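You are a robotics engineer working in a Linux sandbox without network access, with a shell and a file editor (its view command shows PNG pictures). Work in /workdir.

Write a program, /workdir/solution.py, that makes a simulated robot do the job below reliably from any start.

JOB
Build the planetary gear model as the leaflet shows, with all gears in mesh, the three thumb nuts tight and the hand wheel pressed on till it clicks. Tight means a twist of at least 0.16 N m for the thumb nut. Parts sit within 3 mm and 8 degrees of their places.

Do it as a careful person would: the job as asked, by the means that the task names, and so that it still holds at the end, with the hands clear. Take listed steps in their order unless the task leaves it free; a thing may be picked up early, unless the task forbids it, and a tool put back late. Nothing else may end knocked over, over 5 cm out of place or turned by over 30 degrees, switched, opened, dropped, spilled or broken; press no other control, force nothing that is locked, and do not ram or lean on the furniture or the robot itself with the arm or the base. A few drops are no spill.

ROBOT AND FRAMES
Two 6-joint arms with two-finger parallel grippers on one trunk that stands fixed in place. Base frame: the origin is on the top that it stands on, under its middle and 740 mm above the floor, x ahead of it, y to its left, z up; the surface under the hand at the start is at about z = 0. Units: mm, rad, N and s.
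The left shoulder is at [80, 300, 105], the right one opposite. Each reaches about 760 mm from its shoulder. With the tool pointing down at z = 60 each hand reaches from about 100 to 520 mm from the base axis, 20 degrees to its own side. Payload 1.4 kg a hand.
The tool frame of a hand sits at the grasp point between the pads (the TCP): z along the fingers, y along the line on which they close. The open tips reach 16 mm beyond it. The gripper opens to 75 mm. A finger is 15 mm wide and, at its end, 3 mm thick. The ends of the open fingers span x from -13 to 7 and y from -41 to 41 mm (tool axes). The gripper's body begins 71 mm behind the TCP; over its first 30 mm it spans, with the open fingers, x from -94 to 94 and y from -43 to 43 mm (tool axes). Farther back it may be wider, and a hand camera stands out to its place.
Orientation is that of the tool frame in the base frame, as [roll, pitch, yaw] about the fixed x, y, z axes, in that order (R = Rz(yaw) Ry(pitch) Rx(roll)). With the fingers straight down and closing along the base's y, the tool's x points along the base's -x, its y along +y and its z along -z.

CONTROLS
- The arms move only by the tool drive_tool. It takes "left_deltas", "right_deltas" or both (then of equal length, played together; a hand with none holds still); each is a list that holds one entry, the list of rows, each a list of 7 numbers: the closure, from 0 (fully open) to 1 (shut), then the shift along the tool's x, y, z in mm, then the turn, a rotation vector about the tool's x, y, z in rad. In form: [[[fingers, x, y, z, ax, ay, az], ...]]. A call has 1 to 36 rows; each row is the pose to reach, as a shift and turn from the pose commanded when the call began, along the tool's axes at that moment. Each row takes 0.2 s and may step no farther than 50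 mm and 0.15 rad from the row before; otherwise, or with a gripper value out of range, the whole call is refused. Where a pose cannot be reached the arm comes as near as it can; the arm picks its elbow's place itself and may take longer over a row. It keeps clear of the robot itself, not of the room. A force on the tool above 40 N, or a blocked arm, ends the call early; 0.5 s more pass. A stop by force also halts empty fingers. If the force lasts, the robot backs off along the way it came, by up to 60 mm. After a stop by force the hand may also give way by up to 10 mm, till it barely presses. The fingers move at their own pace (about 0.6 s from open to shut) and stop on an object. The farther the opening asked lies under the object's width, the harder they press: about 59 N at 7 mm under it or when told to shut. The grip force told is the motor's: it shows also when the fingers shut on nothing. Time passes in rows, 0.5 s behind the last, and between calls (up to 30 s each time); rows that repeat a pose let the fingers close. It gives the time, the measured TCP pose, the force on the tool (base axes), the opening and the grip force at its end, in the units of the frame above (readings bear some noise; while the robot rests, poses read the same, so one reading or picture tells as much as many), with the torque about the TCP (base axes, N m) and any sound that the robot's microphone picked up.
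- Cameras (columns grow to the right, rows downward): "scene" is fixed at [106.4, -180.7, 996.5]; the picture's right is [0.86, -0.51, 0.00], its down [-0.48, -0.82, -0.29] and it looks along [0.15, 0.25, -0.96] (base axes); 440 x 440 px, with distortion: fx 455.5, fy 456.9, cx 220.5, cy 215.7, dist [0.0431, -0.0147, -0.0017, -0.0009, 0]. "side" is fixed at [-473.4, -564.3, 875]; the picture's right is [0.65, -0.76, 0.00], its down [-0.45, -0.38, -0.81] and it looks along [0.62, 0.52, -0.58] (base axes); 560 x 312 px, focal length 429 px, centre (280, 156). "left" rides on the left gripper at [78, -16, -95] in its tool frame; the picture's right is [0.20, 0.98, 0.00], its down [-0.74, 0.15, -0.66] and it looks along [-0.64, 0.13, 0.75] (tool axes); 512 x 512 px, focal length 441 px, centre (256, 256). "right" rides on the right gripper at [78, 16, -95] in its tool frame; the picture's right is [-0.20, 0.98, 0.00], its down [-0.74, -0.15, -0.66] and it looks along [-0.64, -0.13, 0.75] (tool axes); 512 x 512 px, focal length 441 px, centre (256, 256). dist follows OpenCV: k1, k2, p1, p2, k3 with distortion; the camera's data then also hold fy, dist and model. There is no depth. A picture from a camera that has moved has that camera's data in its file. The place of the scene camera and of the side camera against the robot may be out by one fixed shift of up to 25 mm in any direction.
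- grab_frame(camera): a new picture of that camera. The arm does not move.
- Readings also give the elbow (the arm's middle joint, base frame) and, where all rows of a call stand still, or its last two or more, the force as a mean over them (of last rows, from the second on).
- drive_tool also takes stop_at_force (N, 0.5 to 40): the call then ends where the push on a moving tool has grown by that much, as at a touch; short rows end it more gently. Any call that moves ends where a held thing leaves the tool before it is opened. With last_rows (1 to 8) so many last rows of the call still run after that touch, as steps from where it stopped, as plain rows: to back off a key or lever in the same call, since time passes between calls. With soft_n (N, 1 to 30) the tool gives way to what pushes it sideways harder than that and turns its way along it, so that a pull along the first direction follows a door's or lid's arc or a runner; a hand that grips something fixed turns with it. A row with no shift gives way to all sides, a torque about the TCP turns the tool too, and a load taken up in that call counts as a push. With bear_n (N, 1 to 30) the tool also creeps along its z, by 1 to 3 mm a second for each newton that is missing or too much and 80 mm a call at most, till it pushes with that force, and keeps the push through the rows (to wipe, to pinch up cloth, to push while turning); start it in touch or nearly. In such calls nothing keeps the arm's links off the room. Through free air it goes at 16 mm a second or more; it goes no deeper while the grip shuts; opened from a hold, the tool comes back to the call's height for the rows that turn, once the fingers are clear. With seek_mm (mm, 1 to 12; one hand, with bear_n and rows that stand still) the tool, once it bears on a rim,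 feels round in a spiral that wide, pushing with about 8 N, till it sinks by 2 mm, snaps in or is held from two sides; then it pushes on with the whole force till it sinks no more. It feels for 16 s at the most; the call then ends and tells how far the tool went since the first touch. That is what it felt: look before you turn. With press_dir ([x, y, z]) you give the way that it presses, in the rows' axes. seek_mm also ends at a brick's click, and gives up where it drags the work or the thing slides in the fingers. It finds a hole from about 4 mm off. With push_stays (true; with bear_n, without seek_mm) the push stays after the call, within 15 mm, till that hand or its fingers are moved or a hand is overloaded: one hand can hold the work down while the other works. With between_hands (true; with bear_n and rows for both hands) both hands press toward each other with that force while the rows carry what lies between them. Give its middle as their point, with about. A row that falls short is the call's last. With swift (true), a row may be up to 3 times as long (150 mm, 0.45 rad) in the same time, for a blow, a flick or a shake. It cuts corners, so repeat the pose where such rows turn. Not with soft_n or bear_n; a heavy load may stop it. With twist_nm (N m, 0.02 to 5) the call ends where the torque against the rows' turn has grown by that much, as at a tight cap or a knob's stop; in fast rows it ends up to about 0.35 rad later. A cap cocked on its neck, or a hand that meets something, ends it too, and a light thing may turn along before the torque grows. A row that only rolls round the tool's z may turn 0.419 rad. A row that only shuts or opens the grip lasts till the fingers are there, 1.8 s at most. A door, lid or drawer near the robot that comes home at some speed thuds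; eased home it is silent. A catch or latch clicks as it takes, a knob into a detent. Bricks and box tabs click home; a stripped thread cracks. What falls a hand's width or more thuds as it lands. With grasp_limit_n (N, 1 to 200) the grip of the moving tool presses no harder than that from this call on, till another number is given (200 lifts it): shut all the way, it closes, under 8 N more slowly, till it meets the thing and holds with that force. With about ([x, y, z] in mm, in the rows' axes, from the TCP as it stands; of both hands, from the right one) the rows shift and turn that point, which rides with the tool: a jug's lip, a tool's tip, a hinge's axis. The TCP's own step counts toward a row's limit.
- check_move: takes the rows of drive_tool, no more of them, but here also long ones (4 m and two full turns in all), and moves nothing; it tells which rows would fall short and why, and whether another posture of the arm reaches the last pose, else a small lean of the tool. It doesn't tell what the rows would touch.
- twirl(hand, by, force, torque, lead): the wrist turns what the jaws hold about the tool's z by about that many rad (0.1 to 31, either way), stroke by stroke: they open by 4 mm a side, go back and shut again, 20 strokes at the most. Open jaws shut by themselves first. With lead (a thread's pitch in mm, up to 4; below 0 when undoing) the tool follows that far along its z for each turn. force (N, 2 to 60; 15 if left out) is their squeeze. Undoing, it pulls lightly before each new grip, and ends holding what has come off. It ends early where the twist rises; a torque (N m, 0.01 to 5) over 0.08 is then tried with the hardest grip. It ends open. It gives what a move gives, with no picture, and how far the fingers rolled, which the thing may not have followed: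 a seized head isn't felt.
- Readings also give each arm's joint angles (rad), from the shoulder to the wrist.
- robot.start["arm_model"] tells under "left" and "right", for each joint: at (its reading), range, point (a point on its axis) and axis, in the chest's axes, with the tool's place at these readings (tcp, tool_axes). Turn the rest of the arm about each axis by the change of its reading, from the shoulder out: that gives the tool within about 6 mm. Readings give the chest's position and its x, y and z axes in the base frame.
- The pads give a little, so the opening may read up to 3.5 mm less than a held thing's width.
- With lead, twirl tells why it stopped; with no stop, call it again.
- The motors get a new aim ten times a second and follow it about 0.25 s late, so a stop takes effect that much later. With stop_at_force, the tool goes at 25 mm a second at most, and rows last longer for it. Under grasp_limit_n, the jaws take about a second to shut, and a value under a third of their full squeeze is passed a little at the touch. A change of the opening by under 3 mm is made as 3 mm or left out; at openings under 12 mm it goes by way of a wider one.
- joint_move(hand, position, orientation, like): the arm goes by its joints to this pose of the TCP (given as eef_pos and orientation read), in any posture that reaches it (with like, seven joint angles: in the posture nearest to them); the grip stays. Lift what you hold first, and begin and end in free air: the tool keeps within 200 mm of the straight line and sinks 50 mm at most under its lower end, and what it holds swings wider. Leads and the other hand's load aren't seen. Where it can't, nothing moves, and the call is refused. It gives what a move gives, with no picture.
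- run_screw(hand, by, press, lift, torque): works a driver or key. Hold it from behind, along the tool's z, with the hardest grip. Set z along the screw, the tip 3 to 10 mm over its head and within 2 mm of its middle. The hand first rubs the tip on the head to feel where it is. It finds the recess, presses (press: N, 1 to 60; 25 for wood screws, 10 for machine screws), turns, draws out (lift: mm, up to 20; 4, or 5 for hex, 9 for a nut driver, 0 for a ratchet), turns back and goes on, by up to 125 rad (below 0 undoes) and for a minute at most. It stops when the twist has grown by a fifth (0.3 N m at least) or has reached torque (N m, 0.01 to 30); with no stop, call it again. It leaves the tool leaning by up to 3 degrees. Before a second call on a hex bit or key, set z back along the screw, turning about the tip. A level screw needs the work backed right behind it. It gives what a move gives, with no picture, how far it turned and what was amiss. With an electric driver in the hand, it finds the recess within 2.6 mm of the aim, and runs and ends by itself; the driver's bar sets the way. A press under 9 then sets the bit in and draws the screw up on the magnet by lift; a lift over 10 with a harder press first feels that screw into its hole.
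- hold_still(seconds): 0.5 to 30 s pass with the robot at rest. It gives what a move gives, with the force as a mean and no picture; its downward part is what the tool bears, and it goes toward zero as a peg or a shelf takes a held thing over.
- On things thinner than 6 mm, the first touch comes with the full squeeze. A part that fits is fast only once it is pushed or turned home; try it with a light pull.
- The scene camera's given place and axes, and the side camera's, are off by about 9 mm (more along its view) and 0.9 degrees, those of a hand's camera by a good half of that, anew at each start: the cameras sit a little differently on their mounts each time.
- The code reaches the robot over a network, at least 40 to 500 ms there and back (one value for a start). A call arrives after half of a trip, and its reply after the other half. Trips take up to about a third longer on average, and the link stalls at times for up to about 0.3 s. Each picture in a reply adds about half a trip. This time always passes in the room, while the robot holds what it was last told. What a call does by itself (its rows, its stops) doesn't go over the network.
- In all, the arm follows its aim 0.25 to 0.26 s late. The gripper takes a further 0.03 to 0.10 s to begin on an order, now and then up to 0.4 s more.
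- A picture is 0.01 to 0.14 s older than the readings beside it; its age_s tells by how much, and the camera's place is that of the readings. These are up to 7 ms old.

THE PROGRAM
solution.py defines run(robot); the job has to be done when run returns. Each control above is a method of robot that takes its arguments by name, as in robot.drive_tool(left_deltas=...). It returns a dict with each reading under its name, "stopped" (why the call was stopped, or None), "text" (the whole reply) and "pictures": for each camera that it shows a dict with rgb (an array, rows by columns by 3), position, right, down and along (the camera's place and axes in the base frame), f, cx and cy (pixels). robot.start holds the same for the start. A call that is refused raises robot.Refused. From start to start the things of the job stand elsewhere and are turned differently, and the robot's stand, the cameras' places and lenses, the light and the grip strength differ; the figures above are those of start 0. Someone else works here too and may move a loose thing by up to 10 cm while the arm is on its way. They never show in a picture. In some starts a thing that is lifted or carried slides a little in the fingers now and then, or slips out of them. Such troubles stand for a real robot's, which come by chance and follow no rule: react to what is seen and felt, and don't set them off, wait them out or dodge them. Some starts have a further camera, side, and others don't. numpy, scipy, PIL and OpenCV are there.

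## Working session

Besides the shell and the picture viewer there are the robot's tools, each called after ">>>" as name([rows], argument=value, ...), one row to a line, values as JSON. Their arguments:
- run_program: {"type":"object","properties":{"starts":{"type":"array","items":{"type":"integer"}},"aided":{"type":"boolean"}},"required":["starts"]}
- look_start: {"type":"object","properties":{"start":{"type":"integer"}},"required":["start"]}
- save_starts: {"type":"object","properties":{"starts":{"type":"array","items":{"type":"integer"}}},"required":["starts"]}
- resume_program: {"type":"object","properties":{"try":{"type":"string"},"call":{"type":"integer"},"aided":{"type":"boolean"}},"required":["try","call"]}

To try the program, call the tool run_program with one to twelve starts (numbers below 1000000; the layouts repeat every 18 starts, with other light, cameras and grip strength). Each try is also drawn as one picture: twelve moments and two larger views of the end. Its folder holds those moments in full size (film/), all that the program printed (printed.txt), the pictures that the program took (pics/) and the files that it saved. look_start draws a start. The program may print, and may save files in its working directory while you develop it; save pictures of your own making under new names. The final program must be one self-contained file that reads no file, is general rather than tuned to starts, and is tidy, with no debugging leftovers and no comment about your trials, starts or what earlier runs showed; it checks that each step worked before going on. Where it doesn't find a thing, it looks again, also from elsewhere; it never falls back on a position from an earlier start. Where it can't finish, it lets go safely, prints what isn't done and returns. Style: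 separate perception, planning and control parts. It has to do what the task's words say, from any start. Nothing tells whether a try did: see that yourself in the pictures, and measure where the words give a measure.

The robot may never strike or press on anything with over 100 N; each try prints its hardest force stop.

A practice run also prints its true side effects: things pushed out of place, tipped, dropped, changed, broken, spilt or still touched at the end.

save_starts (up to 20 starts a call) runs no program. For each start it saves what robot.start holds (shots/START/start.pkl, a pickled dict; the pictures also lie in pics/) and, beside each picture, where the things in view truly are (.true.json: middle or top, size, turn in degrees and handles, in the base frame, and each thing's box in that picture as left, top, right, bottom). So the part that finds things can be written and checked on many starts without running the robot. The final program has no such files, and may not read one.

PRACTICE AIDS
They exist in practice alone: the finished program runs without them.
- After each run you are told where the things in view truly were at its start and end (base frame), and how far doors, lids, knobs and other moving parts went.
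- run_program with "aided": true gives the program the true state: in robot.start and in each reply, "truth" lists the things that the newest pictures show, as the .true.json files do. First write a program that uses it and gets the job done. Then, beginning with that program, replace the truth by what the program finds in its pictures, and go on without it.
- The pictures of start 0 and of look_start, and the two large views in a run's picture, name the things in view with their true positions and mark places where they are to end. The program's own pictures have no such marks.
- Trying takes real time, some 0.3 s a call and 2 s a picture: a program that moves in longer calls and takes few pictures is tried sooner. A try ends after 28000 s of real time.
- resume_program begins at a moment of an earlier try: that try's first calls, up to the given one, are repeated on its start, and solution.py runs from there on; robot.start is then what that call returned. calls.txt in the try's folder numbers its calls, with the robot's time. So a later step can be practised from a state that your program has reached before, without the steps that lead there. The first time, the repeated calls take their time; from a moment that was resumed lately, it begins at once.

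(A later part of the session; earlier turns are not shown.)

View /workdir/view/a.png

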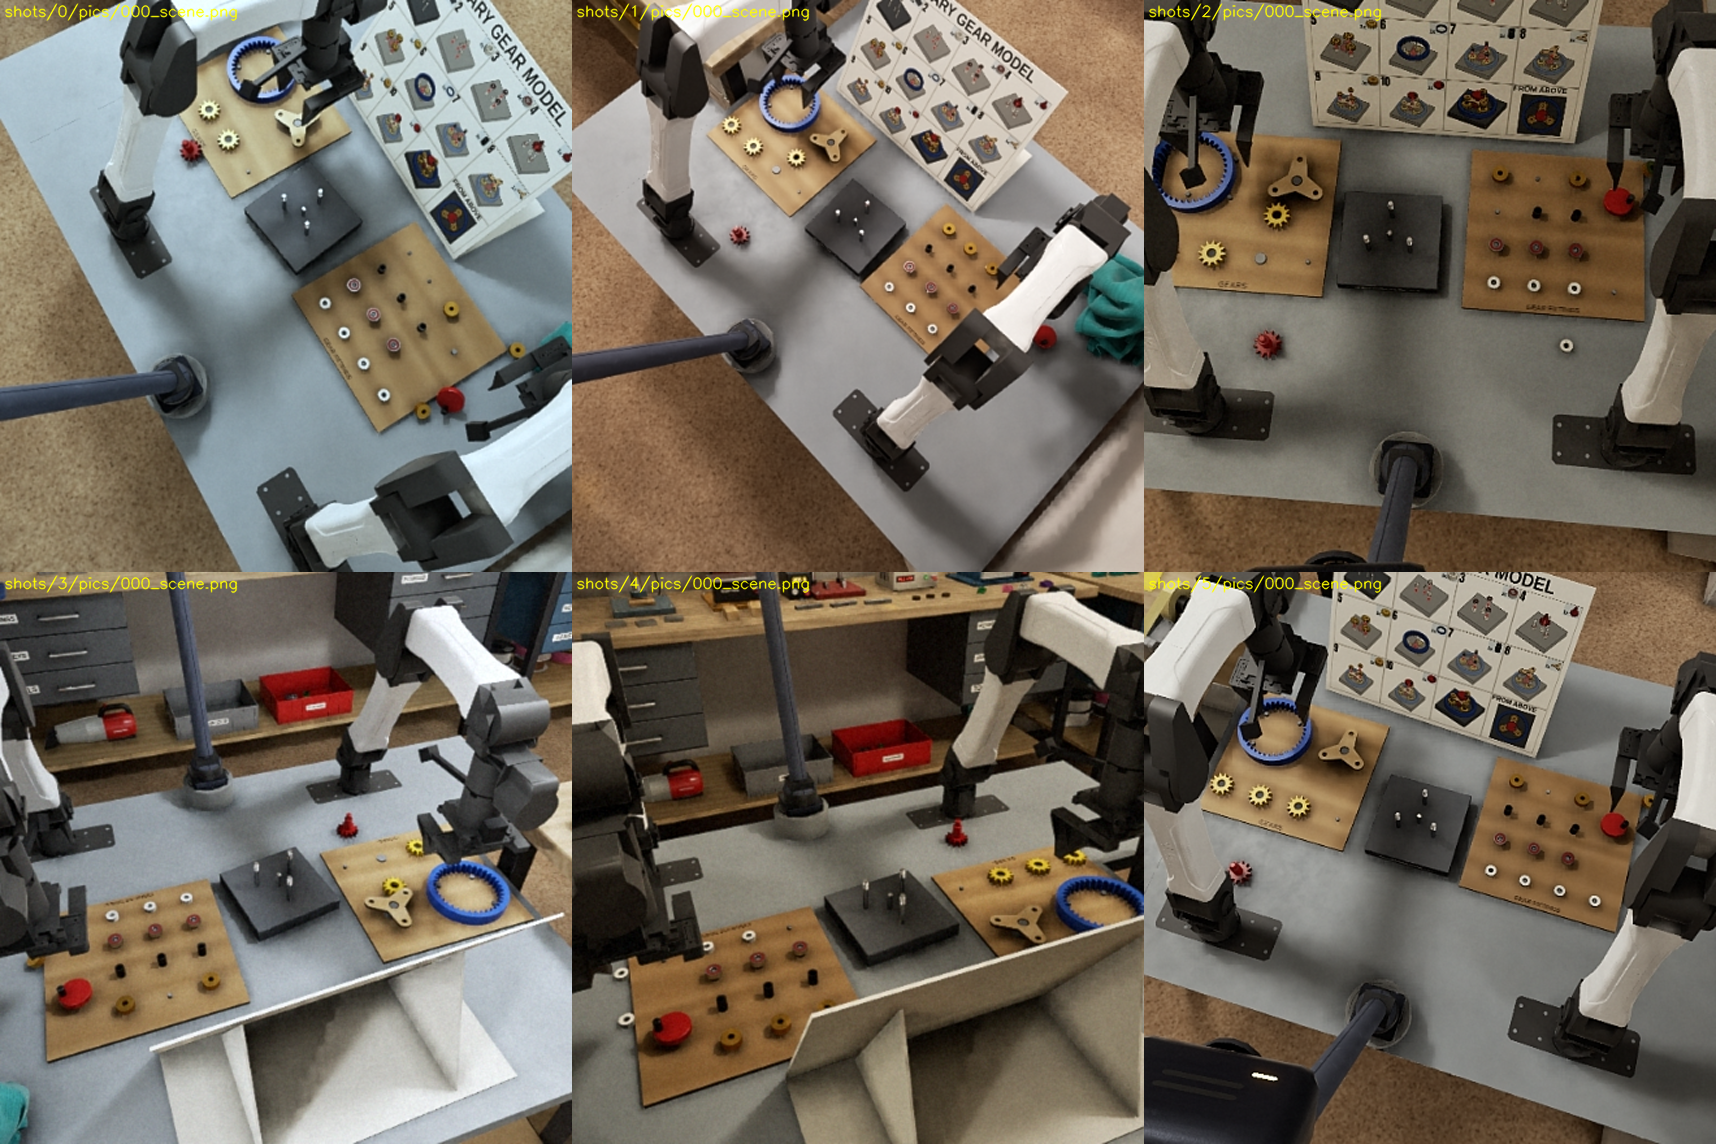

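View /workdir/view/b.png

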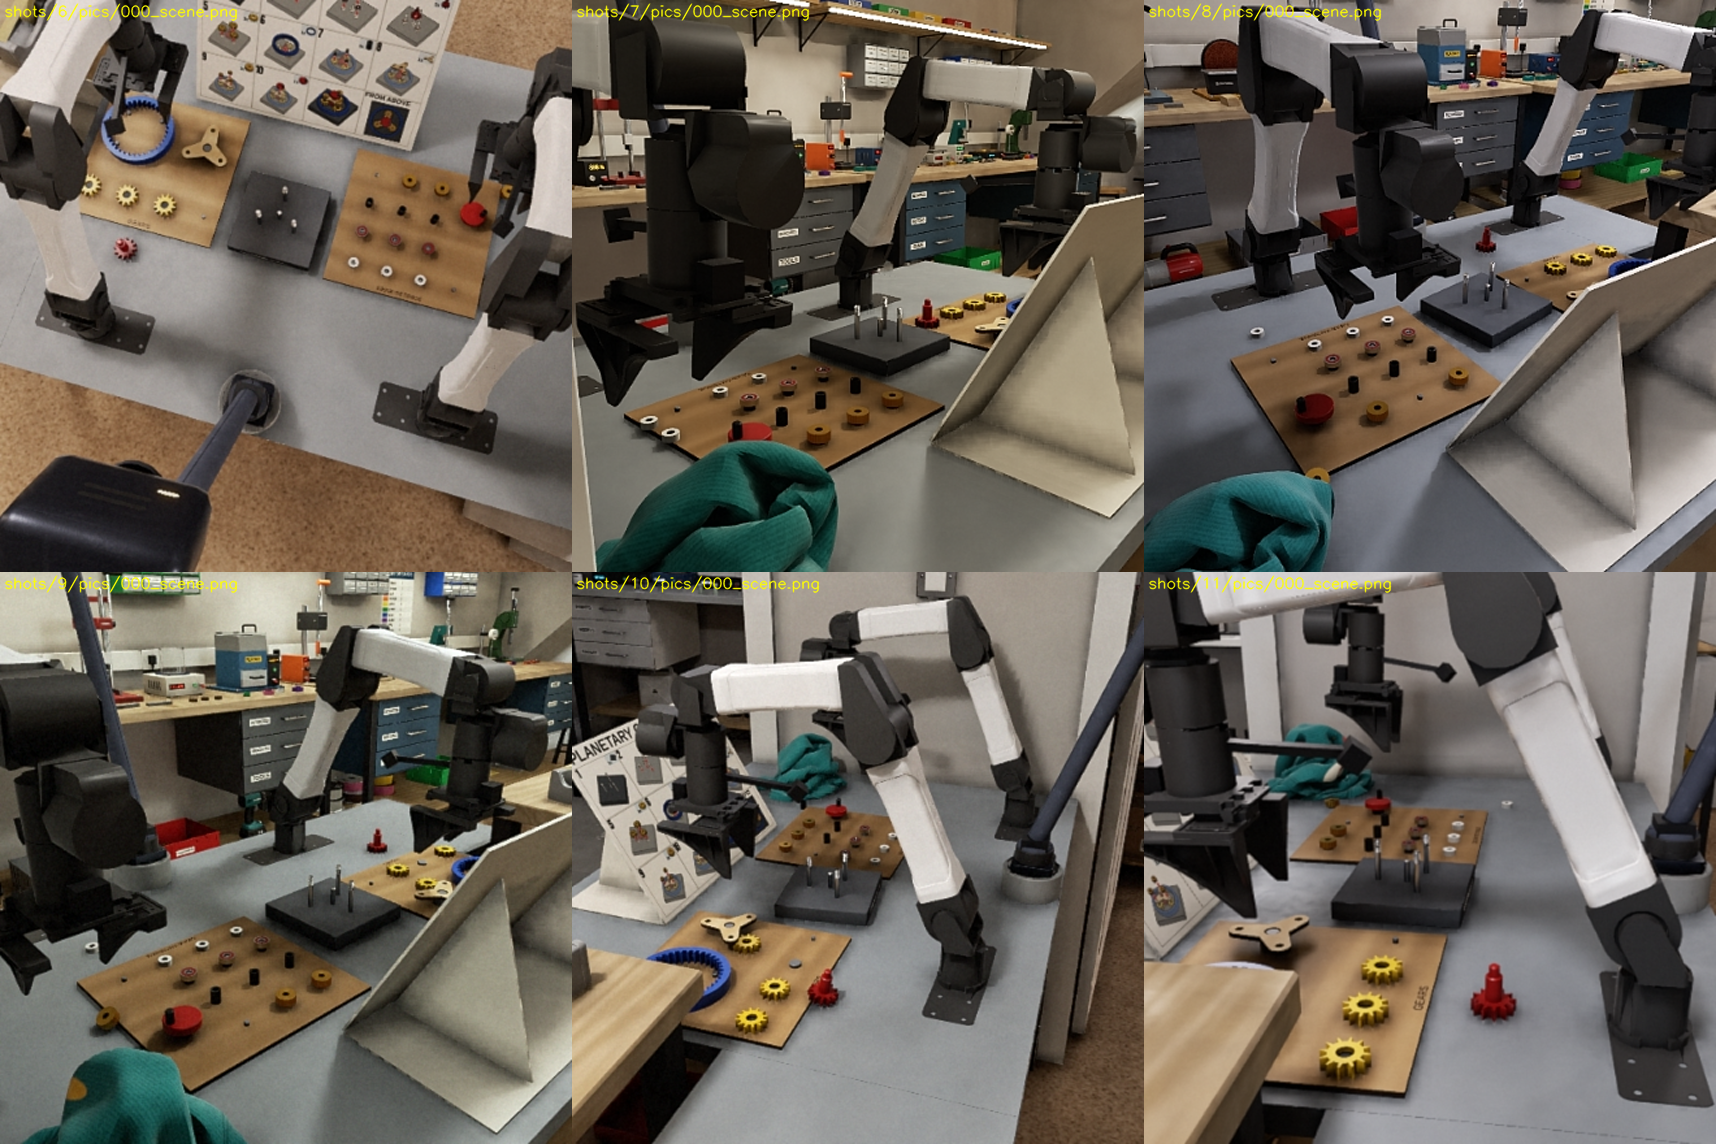

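View /workdir/view/c.png

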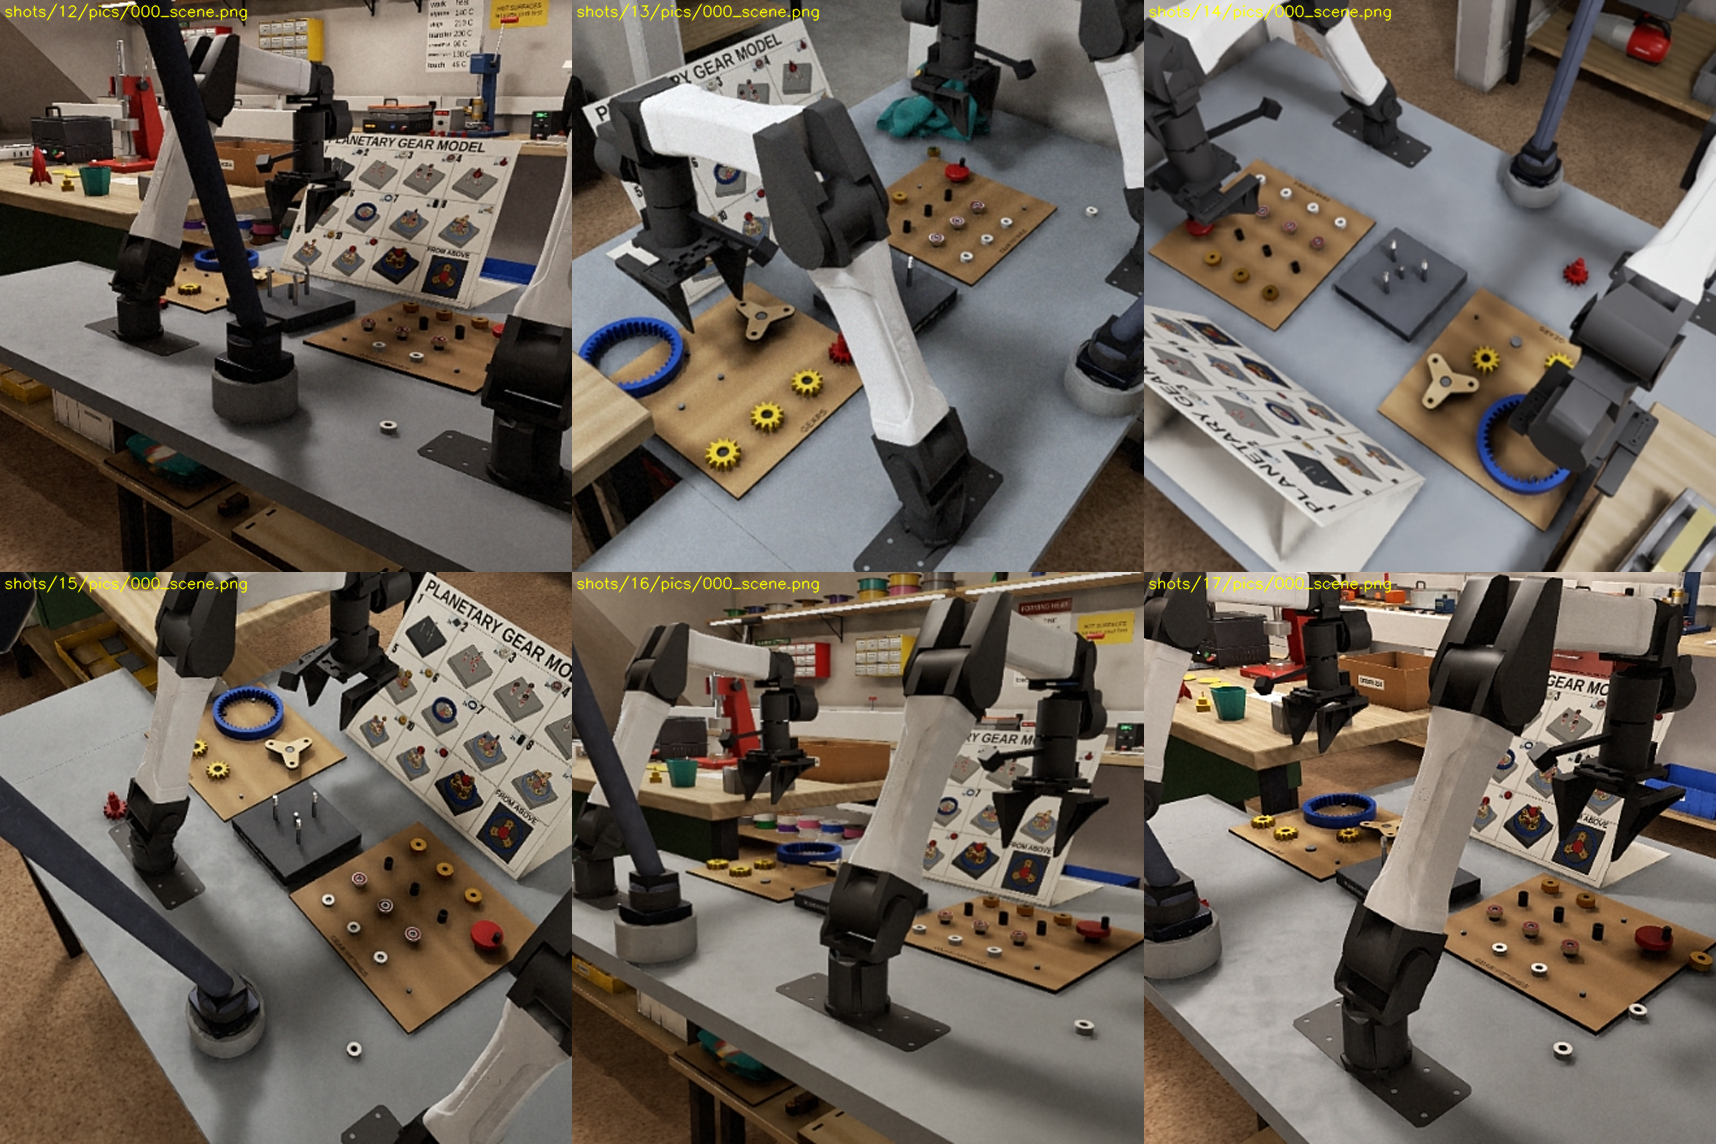

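```bash
cd /workdir; cat > truth.py <<'E'
import json,glob,pickle,collections
for s in range(18):
    T={}
    for f in glob.glob(f'shots/{s}/pics/*.true.json'):
        for t in json.load(open(f))['things']:
            T[(t['name'],tuple(t['centre']))]=t
    d=pickle.load(open(f'shots/{s}/start.pkl','rb'))
    print('==',s,list(d['pictures']),d['left_eef_pos'],d['right_eef_pos'],d['left_orientation'],d['chest position'])
    G=collections.defaultdict(list)
    for (n,c),t in T.items(): G[n].append(t)
    for n in sorted(G):
        print('  ',n,G[n][0]['size'],' '.join('(%d,%d,%d|%d%s)'%(*t['centre'],t['yaw'],' t%d'%t['tilt'] if t['tilt'] else '') for t in G[n]))
E
python3 truth.py
```

```text
== 0 ['scene', 'right', 'left', 'side'] [399.6, 297.1, 121.0] [398.6, -298.2, 131.4] [-3.137, 0.007, -3.138] [0.2, -0.0, 105.0]
   gear bridge [84.0, 73.0, 6.0] (425,307,23|-90)
   gear spacer [18.0, 18.0, 8.0] (280,-5,10|-90) (280,-65,10|-90) (280,-125,10|-90) (280,-185,10|-90)
   pillar sleeve [13.0, 13.0, 18.0] (396,-5,15|-90) (396,-65,15|-90) (396,-125,15|-90)
   planet bearing [22.0, 22.0, 7.0] (338,-5,18|-90) (338,-65,18|-90) (338,-125,18|-90)
   planet gear [41.0, 41.0, 12.0] (292,421,12|-90) (292,349,12|-90)
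   ring gear [132.0, 132.0, 20.0] (420,443,16|-90)
   slate gear base [150.0, 150.0, 76.0] (330,148,38|-83)
   sun gear [41.0, 41.0, 46.0] (220,368,26|-123 t9)
== 1 ['scene', 'right', 'left', 'side'] [398.8, 297.1, 131.4] [399.1, -297.7, 130.8] [-3.137, 0.005, -3.14] [0.0, 0.0, 104.9]
   gear spacer [18.0, 18.0, 8.0] (280,-105,10|-90) (280,-165,10|-90) (280,-225,10|-90) (203,-327,4|108)
   pillar sleeve [13.0, 13.0, 18.0] (396,-105,15|-90) (396,-165,15|-90) (396,-225,15|-90)
   planet bearing [22.0, 22.0, 7.0] (338,-105,18|-90) (338,-165,18|-90) (338,-225,18|-90)
   planet gear [41.0, 41.0, 12.0] (292,393,12|-90) (292,321,12|-90) (341,237,12|166)
   ring gear [132.0, 132.0, 20.0] (420,343,16|-90)
   slate gear base [150.0, 150.0, 76.0] (321,35,38|-86)
   sun gear [41.0, 41.0, 46.0] (137,191,23|41)
== 2 ['scene', 'right', 'left', 'side'] [399.2, 296.9, 128.0] [400.2, -297.9, 130.8] [-3.136, 0.005, -3.138] [0.0, -0.0, 105.0]
   gear spacer [18.0, 18.0, 8.0] (280,-105,10|-90) (280,-165,10|-90) (280,-225,10|-90) (194,-216,4|109)
   pillar sleeve [13.0, 13.0, 18.0] (347,-371,9|65) (396,-165,15|-90) (396,-225,15|-90)
   planet bearing [22.0, 22.0, 7.0] (338,-105,18|-90) (338,-165,18|-90) (338,-225,18|-90)
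   planet gear [41.0, 41.0, 12.0] (292,393,12|-90) (292,321,12|-90) (361,232,12|88)
   ring gear [132.0, 132.0, 20.0] (423,374,16|125)
   slate gear base [150.0, 150.0, 76.0] (333,55,38|-89)
   sun gear [41.0, 41.0, 46.0] (163,220,23|-45)
== 3 ['scene', 'right', 'left', 'side'] [399.6, 297.2, 120.8] [399.1, -297.1, 131.0] [-3.136, 0.009, -3.136] [-0.0, 0.1, 105.0]
   gear bridge [84.0, 73.0, 6.0] (425,207,23|-90)
   gear spacer [18.0, 18.0, 8.0] (280,-105,10|-90) (280,-165,10|-90) (280,-225,10|-90) (255,-327,10|-40)
   pillar sleeve [13.0, 13.0, 18.0] (396,-105,15|-90) (396,-165,15|-90) (396,-225,15|-90)
   planet bearing [22.0, 22.0, 7.0] (338,-105,18|-90) (338,-165,18|-90) (338,-225,18|-90)
   planet gear [41.0, 41.0, 12.0] (292,321,12|-90) (369,234,12|-106)
   ring gear [132.0, 132.0, 20.0] (420,343,16|-90)
   slate gear base [150.0, 150.0, 76.0] (315,44,38|-80)
   sun gear [41.0, 41.0, 46.0] (197,223,23|90)
== 4 ['scene', 'right', 'left', 'side'] [399.1, 297.5, 132.0] [399.2, -297.3, 130.9] [-3.135, 0.007, -3.138] [0.1, 0.1, 104.9]
   gear spacer [18.0, 18.0, 8.0] (369,-339,4|-24) (280,-165,10|-90) (280,-225,10|-90) (283,-341,4|-131)
   pillar sleeve [13.0, 13.0, 18.0] (396,-105,15|-90) (396,-165,15|-90) (396,-225,15|-90)
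   planet bearing [22.0, 22.0, 7.0] (338,-105,18|-90) (338,-165,18|-90) (338,-225,18|-90)
   planet gear [41.0, 41.0, 12.0] (292,393,12|-90) (292,321,12|-90) (292,249,12|-90)
   ring gear [132.0, 132.0, 20.0] (420,343,16|-90)
   slate gear base [150.0, 150.0, 76.0] (314,42,38|-85)
   sun gear [41.0, 41.0, 46.0] (156,243,23|20)
== 5 ['scene', 'right', 'left', 'side'] [397.3, 296.9, 132.7] [400.0, -297.5, 130.9] [-3.136, -0.004, -3.138] [0.1, -0.1, 105.1]
   gear spacer [18.0, 18.0, 8.0] (280,-105,10|-90) (280,-165,10|-90) (280,-225,10|-90) (280,-285,10|-90)
   pillar sleeve [13.0, 13.0, 18.0] (396,-105,15|-90) (396,-165,15|-90) (396,-225,15|-90)
   planet bearing [22.0, 22.0, 7.0] (338,-105,18|-90) (338,-165,18|-90) (338,-225,18|-90)
   planet gear [41.0, 41.0, 12.0] (292,393,12|-90) (292,321,12|-90) (292,249,12|-90)
   ring gear [132.0, 132.0, 20.0] (420,343,16|-90)
   slate gear base [150.0, 150.0, 76.0] (324,37,38|-90)
   sun gear [41.0, 41.0, 46.0] (151,302,23|6)
== 6 ['scene', 'right', 'left', 'side'] [397.9, 297.2, 134.5] [398.4, -297.1, 130.9] [-3.135, 0.004, -3.139] [0.1, 0.0, 104.8]
   gear spacer [18.0, 18.0, 8.0] (280,-105,10|-90) (280,-165,10|-90) (280,-225,10|-90) (205,-337,4|-47)
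   pillar sleeve [13.0, 13.0, 18.0] (396,-105,15|-90) (396,-165,15|-90) (396,-225,15|-90)
   planet bearing [22.0, 22.0, 7.0] (338,-105,18|-90) (338,-165,18|-90) (338,-225,18|-90)
   planet gear [41.0, 41.0, 12.0] (292,393,12|-90) (292,321,12|-90) (292,249,12|-90)
   ring gear [132.0, 132.0, 20.0] (420,343,16|-90)
   slate gear base [150.0, 150.0, 76.0] (320,42,38|-91)
   sun gear [41.0, 41.0, 46.0] (197,293,23|-19)
== 7 ['scene', 'right', 'left', 'side'] [398.9, 297.2, 131.6] [399.5, -297.9, 130.7] [-3.136, 0.005, -3.138] [-0.1, -0.0, 104.8]
   gear spacer [18.0, 18.0, 8.0] (286,-227,10|63) (230,-65,10|-90) (230,-125,10|-90) (242,-227,10|-168)
   pillar sleeve [13.0, 13.0, 18.0] (346,-5,15|-90) (346,-65,15|-90) (346,-125,15|-90)
   planet bearing [22.0, 22.0, 7.0] (288,-5,18|-90) (288,-65,18|-90) (288,-125,18|-90)
   planet gear [41.0, 41.0, 12.0] (244,492,12|-89) (244,420,12|-89) (245,348,12|-89)
   ring gear [132.0, 132.0, 20.0] (372,443,16|-89)
   slate gear base [150.0, 150.0, 76.0] (261,139,38|-89)
   sun gear [41.0, 41.0, 46.0] (245,276,29|-89)
== 8 ['scene', 'right', 'left', 'side'] [397.5, 299.7, 132.3] [398.1, -297.4, 130.9] [3.133, -0.002, -3.136] [-0.2, -0.1, 105.0]
   gear spacer [18.0, 18.0, 8.0] (280,-205,10|-90) (280,-265,10|-90) (280,-325,10|-90) (193,-377,4|-37)
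   pillar sleeve [13.0, 13.0, 18.0] (396,-205,15|-90) (396,-265,15|-90) (396,-325,15|-90)
   planet bearing [22.0, 22.0, 7.0] (338,-205,18|-90) (338,-265,18|-90) (338,-325,18|-90)
   planet gear [41.0, 41.0, 12.0] (292,293,12|-90) (292,221,12|-90) (292,149,12|-90)
   ring gear [132.0, 132.0, 20.0] (420,243,16|-90)
   slate gear base [150.0, 150.0, 76.0] (333,-54,38|-81)
   sun gear [41.0, 41.0, 46.0] (129,120,23|-84)
== 9 ['scene', 'right', 'left', 'side'] [399.6, 296.9, 115.0] [398.5, -297.5, 131.2] [-3.137, 0.009, -3.138] [-0.0, -0.1, 105.3]
   gear spacer [18.0, 18.0, 8.0] (280,-5,10|-90) (280,-65,10|-90) (280,-125,10|-90) (171,-177,4|-13)
   pillar sleeve [13.0, 13.0, 18.0] (396,-5,15|-90) (396,-65,15|-90) (396,-125,15|-90)
   planet bearing [22.0, 22.0, 7.0] (338,-5,18|-90) (338,-65,18|-90) (338,-125,18|-90)
   planet gear [41.0, 41.0, 12.0] (296,493,12|-90) (370,336,12|-123) (295,349,12|-90)
   ring gear [132.0, 132.0, 20.0] (424,442,16|-90)
   slate gear base [150.0, 150.0, 76.0] (330,145,38|-89)
   sun gear [41.0, 41.0, 46.0] (184,424,23|-34)
== 10 ['scene', 'right', 'left', 'side'] [398.5, 297.3, 135.6] [397.8, -297.6, 131.3] [-3.138, 0.002, -3.136] [0.1, -0.0, 105.0]
   gear bridge [84.0, 73.0, 6.0] (425,307,23|-90)
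   gear spacer [18.0, 18.0, 8.0] (280,-5,10|-90) (280,-65,10|-90) (280,-125,10|-90)
   pillar sleeve [13.0, 13.0, 18.0] (509,-226,9|129) (396,-65,15|-90) (396,-125,15|-90)
   planet bearing [22.0, 22.0, 7.0] (338,-5,18|-90) (338,-65,18|-90) (338,-125,18|-90)
   planet gear [41.0, 41.0, 12.0] (292,493,12|-90) (292,421,12|-90) (377,329,12|-102)
   ring gear [132.0, 132.0, 20.0] (420,443,16|-90)
   slate gear base [150.0, 150.0, 76.0] (313,142,38|-83)
   sun gear [41.0, 41.0, 46.0] (224,407,26|-46 t11)
== 11 ['scene', 'right', 'left', 'side'] [399.6, 297.3, 117.1] [397.4, -296.7, 131.4] [-3.137, 0.007, -3.137] [-0.1, 0.0, 105.1]
   gear spacer [18.0, 18.0, 8.0] (280,-105,10|-90) (280,-165,10|-90) (280,-225,10|-90) (209,-375,4|-174)
   pillar sleeve [13.0, 13.0, 18.0] (396,-105,15|-90) (396,-165,15|-90) (396,-225,15|-90)
   planet bearing [22.0, 22.0, 7.0] (338,-105,18|-90) (338,-165,18|-90) (338,-225,18|-90)
   planet gear [41.0, 41.0, 12.0] (307,394,12|-90) (306,322,12|-90) (306,250,12|-90)
   ring gear [132.0, 132.0, 20.0] (434,344,16|-90)
   slate gear base [150.0, 150.0, 76.0] (314,50,38|-92)
   sun gear [41.0, 41.0, 46.0] (196,288,23|-54)
== 12 ['scene', 'right', 'left', 'side'] [399.3, 296.9, 123.7] [399.7, -297.5, 131.1] [-3.135, 0.005, -3.138] [0.0, 0.1, 105.1]
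   gear bridge [84.0, 73.0, 6.0] (375,357,23|-90)
   gear spacer [18.0, 18.0, 8.0] (428,-185,8|100 t30) (230,-15,10|-90) (230,-75,10|-90) (48,-154,4|31)
   pillar sleeve [13.0, 13.0, 18.0] (346,-15,15|-90) (346,-75,15|-90)
   planet bearing [22.0, 22.0, 7.0] (288,45,18|-90) (288,-15,18|-90) (288,-75,18|-90)
   planet gear [41.0, 41.0, 12.0] (262,572,12|4 t17) (242,471,12|-90) (242,399,12|-90)
   ring gear [132.0, 132.0, 20.0] (427,499,16|-86)
   slate gear base [150.0, 150.0, 76.0] (286,198,38|-97)
   sun gear [41.0, 41.0, 46.0] (159,388,23|-138)
== 13 ['scene', 'right', 'left', 'side'] [399.8, 297.3, 115.0] [400.0, -297.5, 130.8] [-3.136, 0.009, -3.138] [0.0, -0.0, 104.9]
   gear spacer [18.0, 18.0, 8.0] (280,-105,10|-90) (280,-165,10|-90) (280,-225,10|-90) (189,-355,4|-5)
   pillar sleeve [13.0, 13.0, 18.0] (396,-105,15|-90) (396,-165,15|-90) (396,-225,15|-90)
   planet bearing [22.0, 22.0, 7.0] (338,-105,18|-90) (338,-165,18|-90) (338,-225,18|-90)
   planet gear [41.0, 41.0, 12.0] (292,393,12|-90) (292,321,12|-90) (292,249,12|-90)
   ring gear [132.0, 132.0, 20.0] (497,365,16|-141)
   slate gear base [150.0, 150.0, 76.0] (317,53,38|-91)
   sun gear [41.0, 41.0, 46.0] (292,177,29|-90)
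== 14 ['scene', 'right', 'left', 'side'] [397.2, 297.4, 132.0] [398.5, -297.2, 131.1] [-3.136, -0.004, -3.138] [0.1, 0.0, 105.0]
   gear spacer [18.0, 18.0, 8.0] (277,-212,10|-87) (280,-272,10|-87) (284,-332,10|-87) (287,-392,10|-87)
   pillar sleeve [13.0, 13.0, 18.0] (393,-206,15|-87) (396,-265,15|-87) (400,-325,15|-87)
   planet bearing [22.0, 22.0, 7.0] (335,-209,18|-87) (338,-269,18|-87) (342,-329,18|-87)
   planet gear [41.0, 41.0, 12.0] (296,324,11|-118 t15) (292,221,12|-90) (347,130,12|-153)
   ring gear [132.0, 132.0, 20.0] (420,243,16|-90)
   slate gear base [150.0, 150.0, 76.0] (312,-53,38|-91)
   sun gear [41.0, 41.0, 46.0] (127,160,23|-74)
== 15 ['scene', 'right', 'left', 'side'] [397.2, 296.8, 136.9] [396.7, -297.2, 130.3] [-3.135, -0.003, -3.138] [-0.1, -0.1, 105.0]
   gear spacer [18.0, 18.0, 8.0] (225,69,10|-91) (223,9,10|-91) (222,-51,10|-91) (108,-130,4|-174)
   pillar sleeve [13.0, 13.0, 18.0] (341,66,15|-91) (339,6,15|-91) (338,-54,15|-91)
   planet bearing [22.0, 22.0, 7.0] (283,68,18|-91) (281,8,18|-91) (280,-52,18|-91)
   planet gear [41.0, 41.0, 12.0] (242,543,12|-90) (242,471,12|-90) (242,399,12|-90)
   ring gear [132.0, 132.0, 20.0] (370,493,16|-90)
   slate gear base [150.0, 150.0, 76.0] (267,207,38|-91)
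   sun gear [41.0, 41.0, 46.0] (59,427,23|105)
== 16 ['scene', 'right', 'left', 'side'] [398.5, 297.3, 134.5] [399.4, -297.4, 130.9] [-3.136, 0.002, -3.136] [-0.1, 0.1, 105.1]
   gear spacer [18.0, 18.0, 8.0] (280,-205,10|-90) (280,-265,10|-90) (280,-325,10|-90) (181,-492,4|82)
   pillar sleeve [13.0, 13.0, 18.0] (396,-205,15|-90) (396,-265,15|-90) (396,-325,15|-90)
   planet bearing [22.0, 22.0, 7.0] (338,-205,18|-90) (338,-265,18|-90) (338,-325,18|-90)
   planet gear [41.0, 41.0, 12.0] (292,293,12|-90) (292,221,12|-90) (357,234,12|114)
   ring gear [132.0, 132.0, 20.0] (476,241,16|-88)
   slate gear base [150.0, 150.0, 76.0] (320,-55,38|-90)
   sun gear [41.0, 41.0, 46.0] (103,167,23|19)
== 17 ['scene', 'right', 'left', 'side'] [398.3, 297.2, 138.1] [399.6, -297.6, 130.7] [-3.138, 0.002, -3.138] [-0.0, 0.1, 105.0]
   gear spacer [18.0, 18.0, 8.0] (301,-440,4|67) (280,-265,10|-90) (280,-325,10|-90) (192,-424,4|-60)
   pillar sleeve [13.0, 13.0, 18.0] (396,-205,15|-90) (396,-265,15|-90) (396,-325,15|-90)
   planet bearing [22.0, 22.0, 7.0] (338,-205,18|-90) (338,-265,18|-90) (338,-325,18|-90)
   planet gear [41.0, 41.0, 12.0] (292,293,12|-90) (292,221,12|-90) (363,142,12|-95)
   ring gear [132.0, 132.0, 20.0] (420,243,16|-90)
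   slate gear base [150.0, 150.0, 76.0] (320,-53,38|-96)
   sun gear [41.0, 41.0, 46.0] (63,91,23|7)
```

```bash
cd /workdir; cat > solution.py <<'E'
import numpy as np, os, sys, time
from scipy.spatial.transform import Rotation as Rot

class Arm:
    def __init__(s, robot, side):
        s.robot, s.side = robot, side
        r = robot.start
        s.p = np.array(r[side+'_eef_pos'],float)
        s.R = Rot.from_euler('xyz', r[side+'_orientation']).as_matrix()
        s.g = 0.0
    def go(s, p, R, step=45, **kw):
        p = np.array(p,float)
        d = s.R.T@(p-s.p); w = Rot.from_matrix(s.R.T@R).as_rotvec()
        n = max(1,int(np.ceil(max(np.linalg.norm(d)/step, np.linalg.norm(w)/0.14))))
        rows=[[s.g]+list(d*k/n)+list(w*k/n) for k in range(1,n+1)]
        rows=[[float(x) for x in r] for r in rows]
        r = s.robot.drive_tool(**{s.side+'_deltas':[rows]}, **kw)
        s.p, s.R = p, R
        return r
def down(yaw=0,pitch=0):
    return Rot.from_euler('z',yaw).as_matrix()@Rot.from_euler('y',-pitch).as_matrix()@np.diag([-1.,1,-1])
def run(robot):
    print(os.getcwd(), os.listdir('.'), sys.version, os.cpu_count())
    print([x for x in dir(robot) if not x.startswith('_')])
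    L=Arm(robot,'left')
    r=L.go([400,297,220],down())
    print(r['text']); print(list(r), list(r['pictures']))
    for (p,yaw,pitch) in [([400,150,220],0,0.3),([450,150,260],0,0.3),([450,50,260],0,0.3),([450,-50,260],0,0.3),([450,-50,170],0,0.3),([450,50,170],0,0.3),([450,150,170],0,0.3)]:
        r=L.go(p,down(yaw-0.2,pitch))
        print(p,r['text'])
        r=robot.grab_frame(camera='left')
        print(r['text'],list(r))
E
```

```text
(no output)
```

>>> run_program(starts=[5], aided=true)

```text
start 5: the program ran to its end; ended at 10 s after 15 calls; force stops 0; side effects: none; picture: runs/002_start5/film.png
truly, at the start (base frame, mm): slate gear base middle [324.0, 37.0, 38.0], turned -90.0 degrees; gear spacer middle [280.0, -105.0, 10.0], turned -90.0 degrees; gear spacer middle [280.0, -165.0, 10.0], turned -90.0 degrees; gear spacer middle [280.0, -225.0, 10.0], turned -90.0 degrees; gear spacer middle [280.0, -285.0, 10.0], turned -90.0 degrees; planet bearing middle [338.0, -105.0, 18.0], turned -90.0 degrees; planet gear middle [292.0, 393.0, 12.0], turned -90.0 degrees; pillar sleeve middle [396.0, -105.0, 15.0], turned -90.0 degrees; planet bearing middle [338.0, -165.0, 18.0], turned -90.0 degrees; planet gear middle [292.0, 321.0, 12.0], turned -90.0 degrees; pillar sleeve middle [396.0, -165.0, 15.0], turned -90.0 degrees; planet bearing middle [338.0, -225.0, 18.0], turned -90.0 degrees; planet gear middle [292.0, 249.0, 12.0], turned -90.0 degrees; pillar sleeve middle [396.0, -225.0, 15.0], turned -90.0 degrees; sun gear middle [151.0, 302.0, 23.0], turned 6.0 degrees; ring gear middle [420.0, 343.0, 16.0], turned -90.0 degrees
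truly, at the end (base frame, mm): slate gear base middle [324.0, 37.0, 38.0], turned -90.0 degrees; gear spacer middle [280.0, -105.0, 10.0], turned -90.0 degrees; gear spacer middle [280.0, -165.0, 10.0], turned -90.0 degrees; gear spacer middle [280.0, -225.0, 10.0], turned -90.0 degrees; gear spacer middle [280.0, -285.0, 10.0], turned -90.0 degrees; planet bearing middle [338.0, -105.0, 18.0], turned -90.0 degrees; planet gear middle [292.0, 393.0, 12.0], turned -90.0 degrees; pillar sleeve middle [396.0, -105.0, 15.0], turned -90.0 degrees; planet bearing middle [338.0, -165.0, 18.0], turned -90.0 degrees; planet gear middle [292.0, 321.0, 12.0], turned -90.0 degrees; pillar sleeve middle [396.0, -165.0, 15.0], turned -90.0 degrees; planet bearing middle [338.0, -225.0, 18.0], turned -90.0 degrees; planet gear middle [292.0, 249.0, 12.0], turned -90.0 degrees; pillar sleeve middle [396.0, -225.0, 15.0], turned -90.0 degrees; sun gear middle [151.0, 302.0, 23.0], turned 6.0 degrees; ring gear middle [420.0, 343.0, 16.0], turned -90.0 degrees
101.8]
left_orientation: [-3.126, 0.324, 2.945]
left_contact_force: [-1.4, 1.1, -0.8]
left_wrist_torque: [-0.02, -0.01, -0.01]
left_grip_width: 75.0
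left_gripper_force: 0.1
left_joint angles: [0.492, 0.524, 0.0, 1.246, 1.054, 1.649, 0.279]
left_elbow: [193.9, 228.1, 334.0]
right_eef_pos: [400.0, -297.4, 130.9]
right_orientation: [3.138, 0.009, 3.136]
right_contact_force: [-0.4, -0.6, 0.4]
right_wrist_torque: [0.03, 0.0, 0.04]
right_grip_width: 75.0
right_gripper_force: 0.0
right_joint angles: [0.005, 0.435, 0.0, 1.269, 1.429, 1.567, 0.01]
right_elbow: [190.9, -298.9, 345.1]
left joints allow a turn about the tool's z of: [2.443, -1.745]
chest position: [0.1, -0.1, 105.1]
chest axes: [[1.0, 0.0, 0.0], [0.0, 1.0, 0.0], [0.0, 0.0, 1.0]]
taken ['stopped', 'text', 'taken', 'truth', 'pictures']
[450, 50, 170] time: 8.4
left_eef_pos: [446.6, 195.2, 98.5]
left_orientation: [-3.138, 0.309, 2.953]
left_contact_force: [1.4, -0.1, 0.3]
left_wrist_torque: [0.04, 0.04, 0.0]
left_grip_width: 75.0
left_gripper_force: 0.2
left_joint angles: [0.265, 0.379, 0.0, 1.471, 0.984, 1.59, 0.073]
left_elbow: [173.0, 269.0, 350.0]
right_eef_pos: [400.0, -297.4, 130.8]
right_orientation: [3.138, 0.009, 3.136]
right_contact_force: [-0.2, -0.3, -0.2]
right_wrist_torque: [-0.01, 0.02, 0.01]
right_grip_width: 75.0
right_gripper_force: 0.1
right_joint angles: [0.005, 0.435, 0.0, 1.269, 1.429, 1.567, 0.01]
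right_elbow: [190.9, -298.9, 345.1]
left joints allow a turn about the tool's z of: [2.094, -2.094]
chest position: [0.1, -0.1, 105.1]
chest axes: [[1.0, 0.0, 0.0], [0.0, 1.0, 0.0], [0.0, 0.0, 1.0]]
taken ['stopped', 'text', 'taken', 'truth', 'pictures']
[450, 150, 170] time: 9.8
left_eef_pos: [446.7, 294.9, 98.7]
left_orientation: [-3.138, 0.314, 2.953]
left_contact_force: [1.5, -0.6, 0.6]
left_wrist_torque: [0.04, -0.07, 0.01]
left_grip_width: 75.0
left_gripper_force: 0.0
left_joint angles: [0.007, 0.319, 0.0, 1.548, 0.965, 1.511, -0.173]
left_elbow: [163.0, 299.0, 356.0]
right_eef_pos: [400.1, -297.4, 130.8]
right_orientation: [3.138, 0.009, 3.136]
right_contact_force: [-0.6, -0.1, 0.6]
right_wrist_torque: [0.0, 0.0, 0.01]
right_grip_width: 75.0
right_gripper_force: 0.0
right_joint angles: [0.005, 0.435, 0.0, 1.269, 1.429, 1.567, 0.01]
right_elbow: [190.9, -298.9, 345.1]
left joints allow a turn about the tool's z of: [1.92, -2.269]
chest position: [0.1, -0.1, 105.1]
chest axes: [[1.0, 0.0, 0.0], [0.0, 1.0, 0.0], [0.0, 0.0, 1.0]]
taken ['stopped', 'text', 'taken', 'truth', 'pictures']
```

```bash
cd /workdir; ls -R runs | head -60; cat runs/002_start5/calls.txt; head -60 runs/002_start5/printed.txt; grep -E "^\[|left_eef|left_ori" runs/002_start5/printed.txt
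```

```text
runs:
002_start5

runs/002_start5:
calls.txt
film
film.png
pics
printed.txt
solution.py

runs/002_start5/film:
00_0s.png
01_0s.png
02_0s.png
03_6s.png
04_6s.png
05_6s.png
06_6s.png
07_6s.png
08_6s.png
09_10s.png
10_10s.png
11_10s.png

runs/002_start5/pics:
000_left.json
000_left.png
000_right.json
000_right.png
000_scene.json
000_scene.png
000_side.json
000_side.png
003_left.json
003_left.png
005_left.json
005_left.png
007_left.json
007_left.png
010_left.json
010_left.png
012_left.json
012_left.png
014_left.json
014_left.png
016_left.json
016_left.png
1 0.8 s drive_tool
2 2.2 s drive_tool
3 2.4 s grab_frame
4 3.5 s drive_tool
5 3.6 s grab_frame
6 4.7 s drive_tool
7 4.8 s grab_frame
8 5.8 s drive_tool
9 5.9 s grab_frame
10 7.0 s drive_tool
11 7.1 s grab_frame
12 8.4 s drive_tool
13 8.5 s grab_frame
14 9.8 s drive_tool
15 9.9 s grab_frame
/workdir/runs/002_start5 ['.link', 'solution.py', 'printed.txt', 'pics'] 3.13.15 (main, Aug  5 2026, 12:25:43) [GCC 15.3.0] 2
['Refused', 'start']
time: 0.8
left_eef_pos: [396.6, 297.8, 153.2]
left_orientation: [-3.136, 0.0, -3.137]
left_contact_force: [1.8, -0.1, 0.5]
left_wrist_torque: [0.0, -0.02, 0.01]
left_grip_width: 75.0
left_gripper_force: 0.0
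left_joint angles: [0.003, 0.443, 0.0, 1.168, 1.531, 1.566, 0.009]
left_elbow: [192.8, 299.8, 342.8]
left hand out of reach, approached as far as the arm can: row 1 (row 1: joint 4 at its end (1 is at the shoulder); short by 24.0 mm and 0.0 rad)
right_eef_pos: [400.1, -297.5, 130.9]
right_orientation: [3.138, 0.009, 3.136]
right_contact_force: [0.4, -0.2, -0.4]
right_wrist_torque: [0.0, 0.02, -0.03]
right_grip_width: 75.0
right_gripper_force: 0.1
right_joint angles: [0.005, 0.435, 0.0, 1.269, 1.429, 1.567, 0.01]
right_elbow: [190.9, -298.9, 345.1]
left joints allow a turn about the tool's z of: [2.094, -2.094]
chest position: [0.1, -0.1, 105.1]
chest axes: [[1.0, 0.0, 0.0], [0.0, 1.0, 0.0], [0.0, 0.0, 1.0]]
['stopped', 'text', 'time', 'left_eef_pos', 'left_orientation', 'left_contact_force', 'left_wrist_torque', 'left_grip_width', 'left_gripper_force', 'left_joint angles', 'left_elbow', 'left hand out of reach, approached as far as the arm can', 'right_eef_pos', 'right_orientation', 'right_contact_force', 'right_wrist_torque', 'right_grip_width', 'right_gripper_force', 'right_joint angles', 'right_elbow', "left joints allow a turn about the tool's z of", 'chest position', 'chest axes', 'truth', 'pictures'] []
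[400, 150, 220] time: 2.2
left_eef_pos: [396.5, 148.9, 154.5]
left_orientation: [-3.138, 0.295, 2.939]
left_contact_force: [-0.4, -0.4, -1.3]
left_wrist_torque: [0.0, -0.02, -0.03]
left_grip_width: 75.0
left_gripper_force: 0.0
left_joint angles: [0.424, 0.276, 0.0, 1.382, 1.194, 1.632, 0.213]
left_elbow: [144.1, 262.1, 359.0]
right_eef_pos: [400.0, -297.5, 130.9]
right_orientation: [3.138, 0.009, 3.136]
right_contact_force: [-0.4, 0.1, 0.3]
right_wrist_torque: [0.02, 0.05, -0.01]
right_grip_width: 75.0
right_gripper_force: 0.0
right_joint angles: [0.005, 0.435, 0.0, 1.269, 1.429, 1.567, 0.01]
right_elbow: [190.9, -298.9, 345.1]
left joints allow a turn about the tool's z of: [2.269, -1.92]
chest position: [0.1, -0.1, 105.1]
chest axes: [[1.0, 0.0, 0.0], [0.0, 1.0, 0.0], [0.0, 0.0, 1.0]]
taken ['stopped', 'text', 'taken', 'truth', 'pictures']
[450, 150, 260] time: 3.5
left_eef_pos: [447.4, 150.2, 196.2]
left_orientation: [-3.14, 0.311, 2.955]
left_contact_force: [-0.2, -0.2, 1.0]
left_wrist_torque: [0.04, -0.04, 0.03]
left_grip_width: 75.0
left_gripper_force: 0.0
left_joint angles: [0.372, 0.541, 0.0, 0.831, 1.464, 1.625, 0.176]
left_elbow: [205.0, 243.0, 330.9]
right_eef_pos: [400.1, -297.5, 130.8]
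right_orientation: [3.138, 0.009, 3.136]
right_contact_force: [-0.7, -0.8, -0.5]
right_wrist_torque: [0.03, 0.0, 0.0]
right_grip_width: 75.0
right_gripper_force: 0.1
['Refused', 'start']
left_eef_pos: [396.6, 297.8, 153.2]
left_orientation: [-3.136, 0.0, -3.137]
['stopped', 'text', 'time', 'left_eef_pos', 'left_orientation', 'left_contact_force', 'left_wrist_torque', 'left_grip_width', 'left_gripper_force', 'left_joint angles', 'left_elbow', 'left hand out of reach, approached as far as the arm can', 'right_eef_pos', 'right_orientation', 'right_contact_force', 'right_wrist_torque', 'right_grip_width', 'right_gripper_force', 'right_joint angles', 'right_elbow', "left joints allow a turn about the tool's z of", 'chest position', 'chest axes', 'truth', 'pictures'] []
[400, 150, 220] time: 2.2
left_eef_pos: [396.5, 148.9, 154.5]
left_orientation: [-3.138, 0.295, 2.939]
[450, 150, 260] time: 3.5
left_eef_pos: [447.4, 150.2, 196.2]
left_orientation: [-3.14, 0.311, 2.955]
[450, 50, 260] time: 4.7
left_eef_pos: [445.6, 105.5, 195.0]
left_orientation: [-3.133, 0.305, 2.943]
[450, -50, 260] time: 5.8
left_eef_pos: [445.7, 95.4, 190.4]
left_orientation: [-3.131, 0.313, 2.941]
[450, -50, 170] time: 7.0
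left_eef_pos: [447.4, 93.4, 101.8]
left_orientation: [-3.126, 0.324, 2.945]
[450, 50, 170] time: 8.4
left_eef_pos: [446.6, 195.2, 98.5]
left_orientation: [-3.138, 0.309, 2.953]
[450, 150, 170] time: 9.8
left_eef_pos: [446.7, 294.9, 98.7]
left_orientation: [-3.138, 0.314, 2.953]
```

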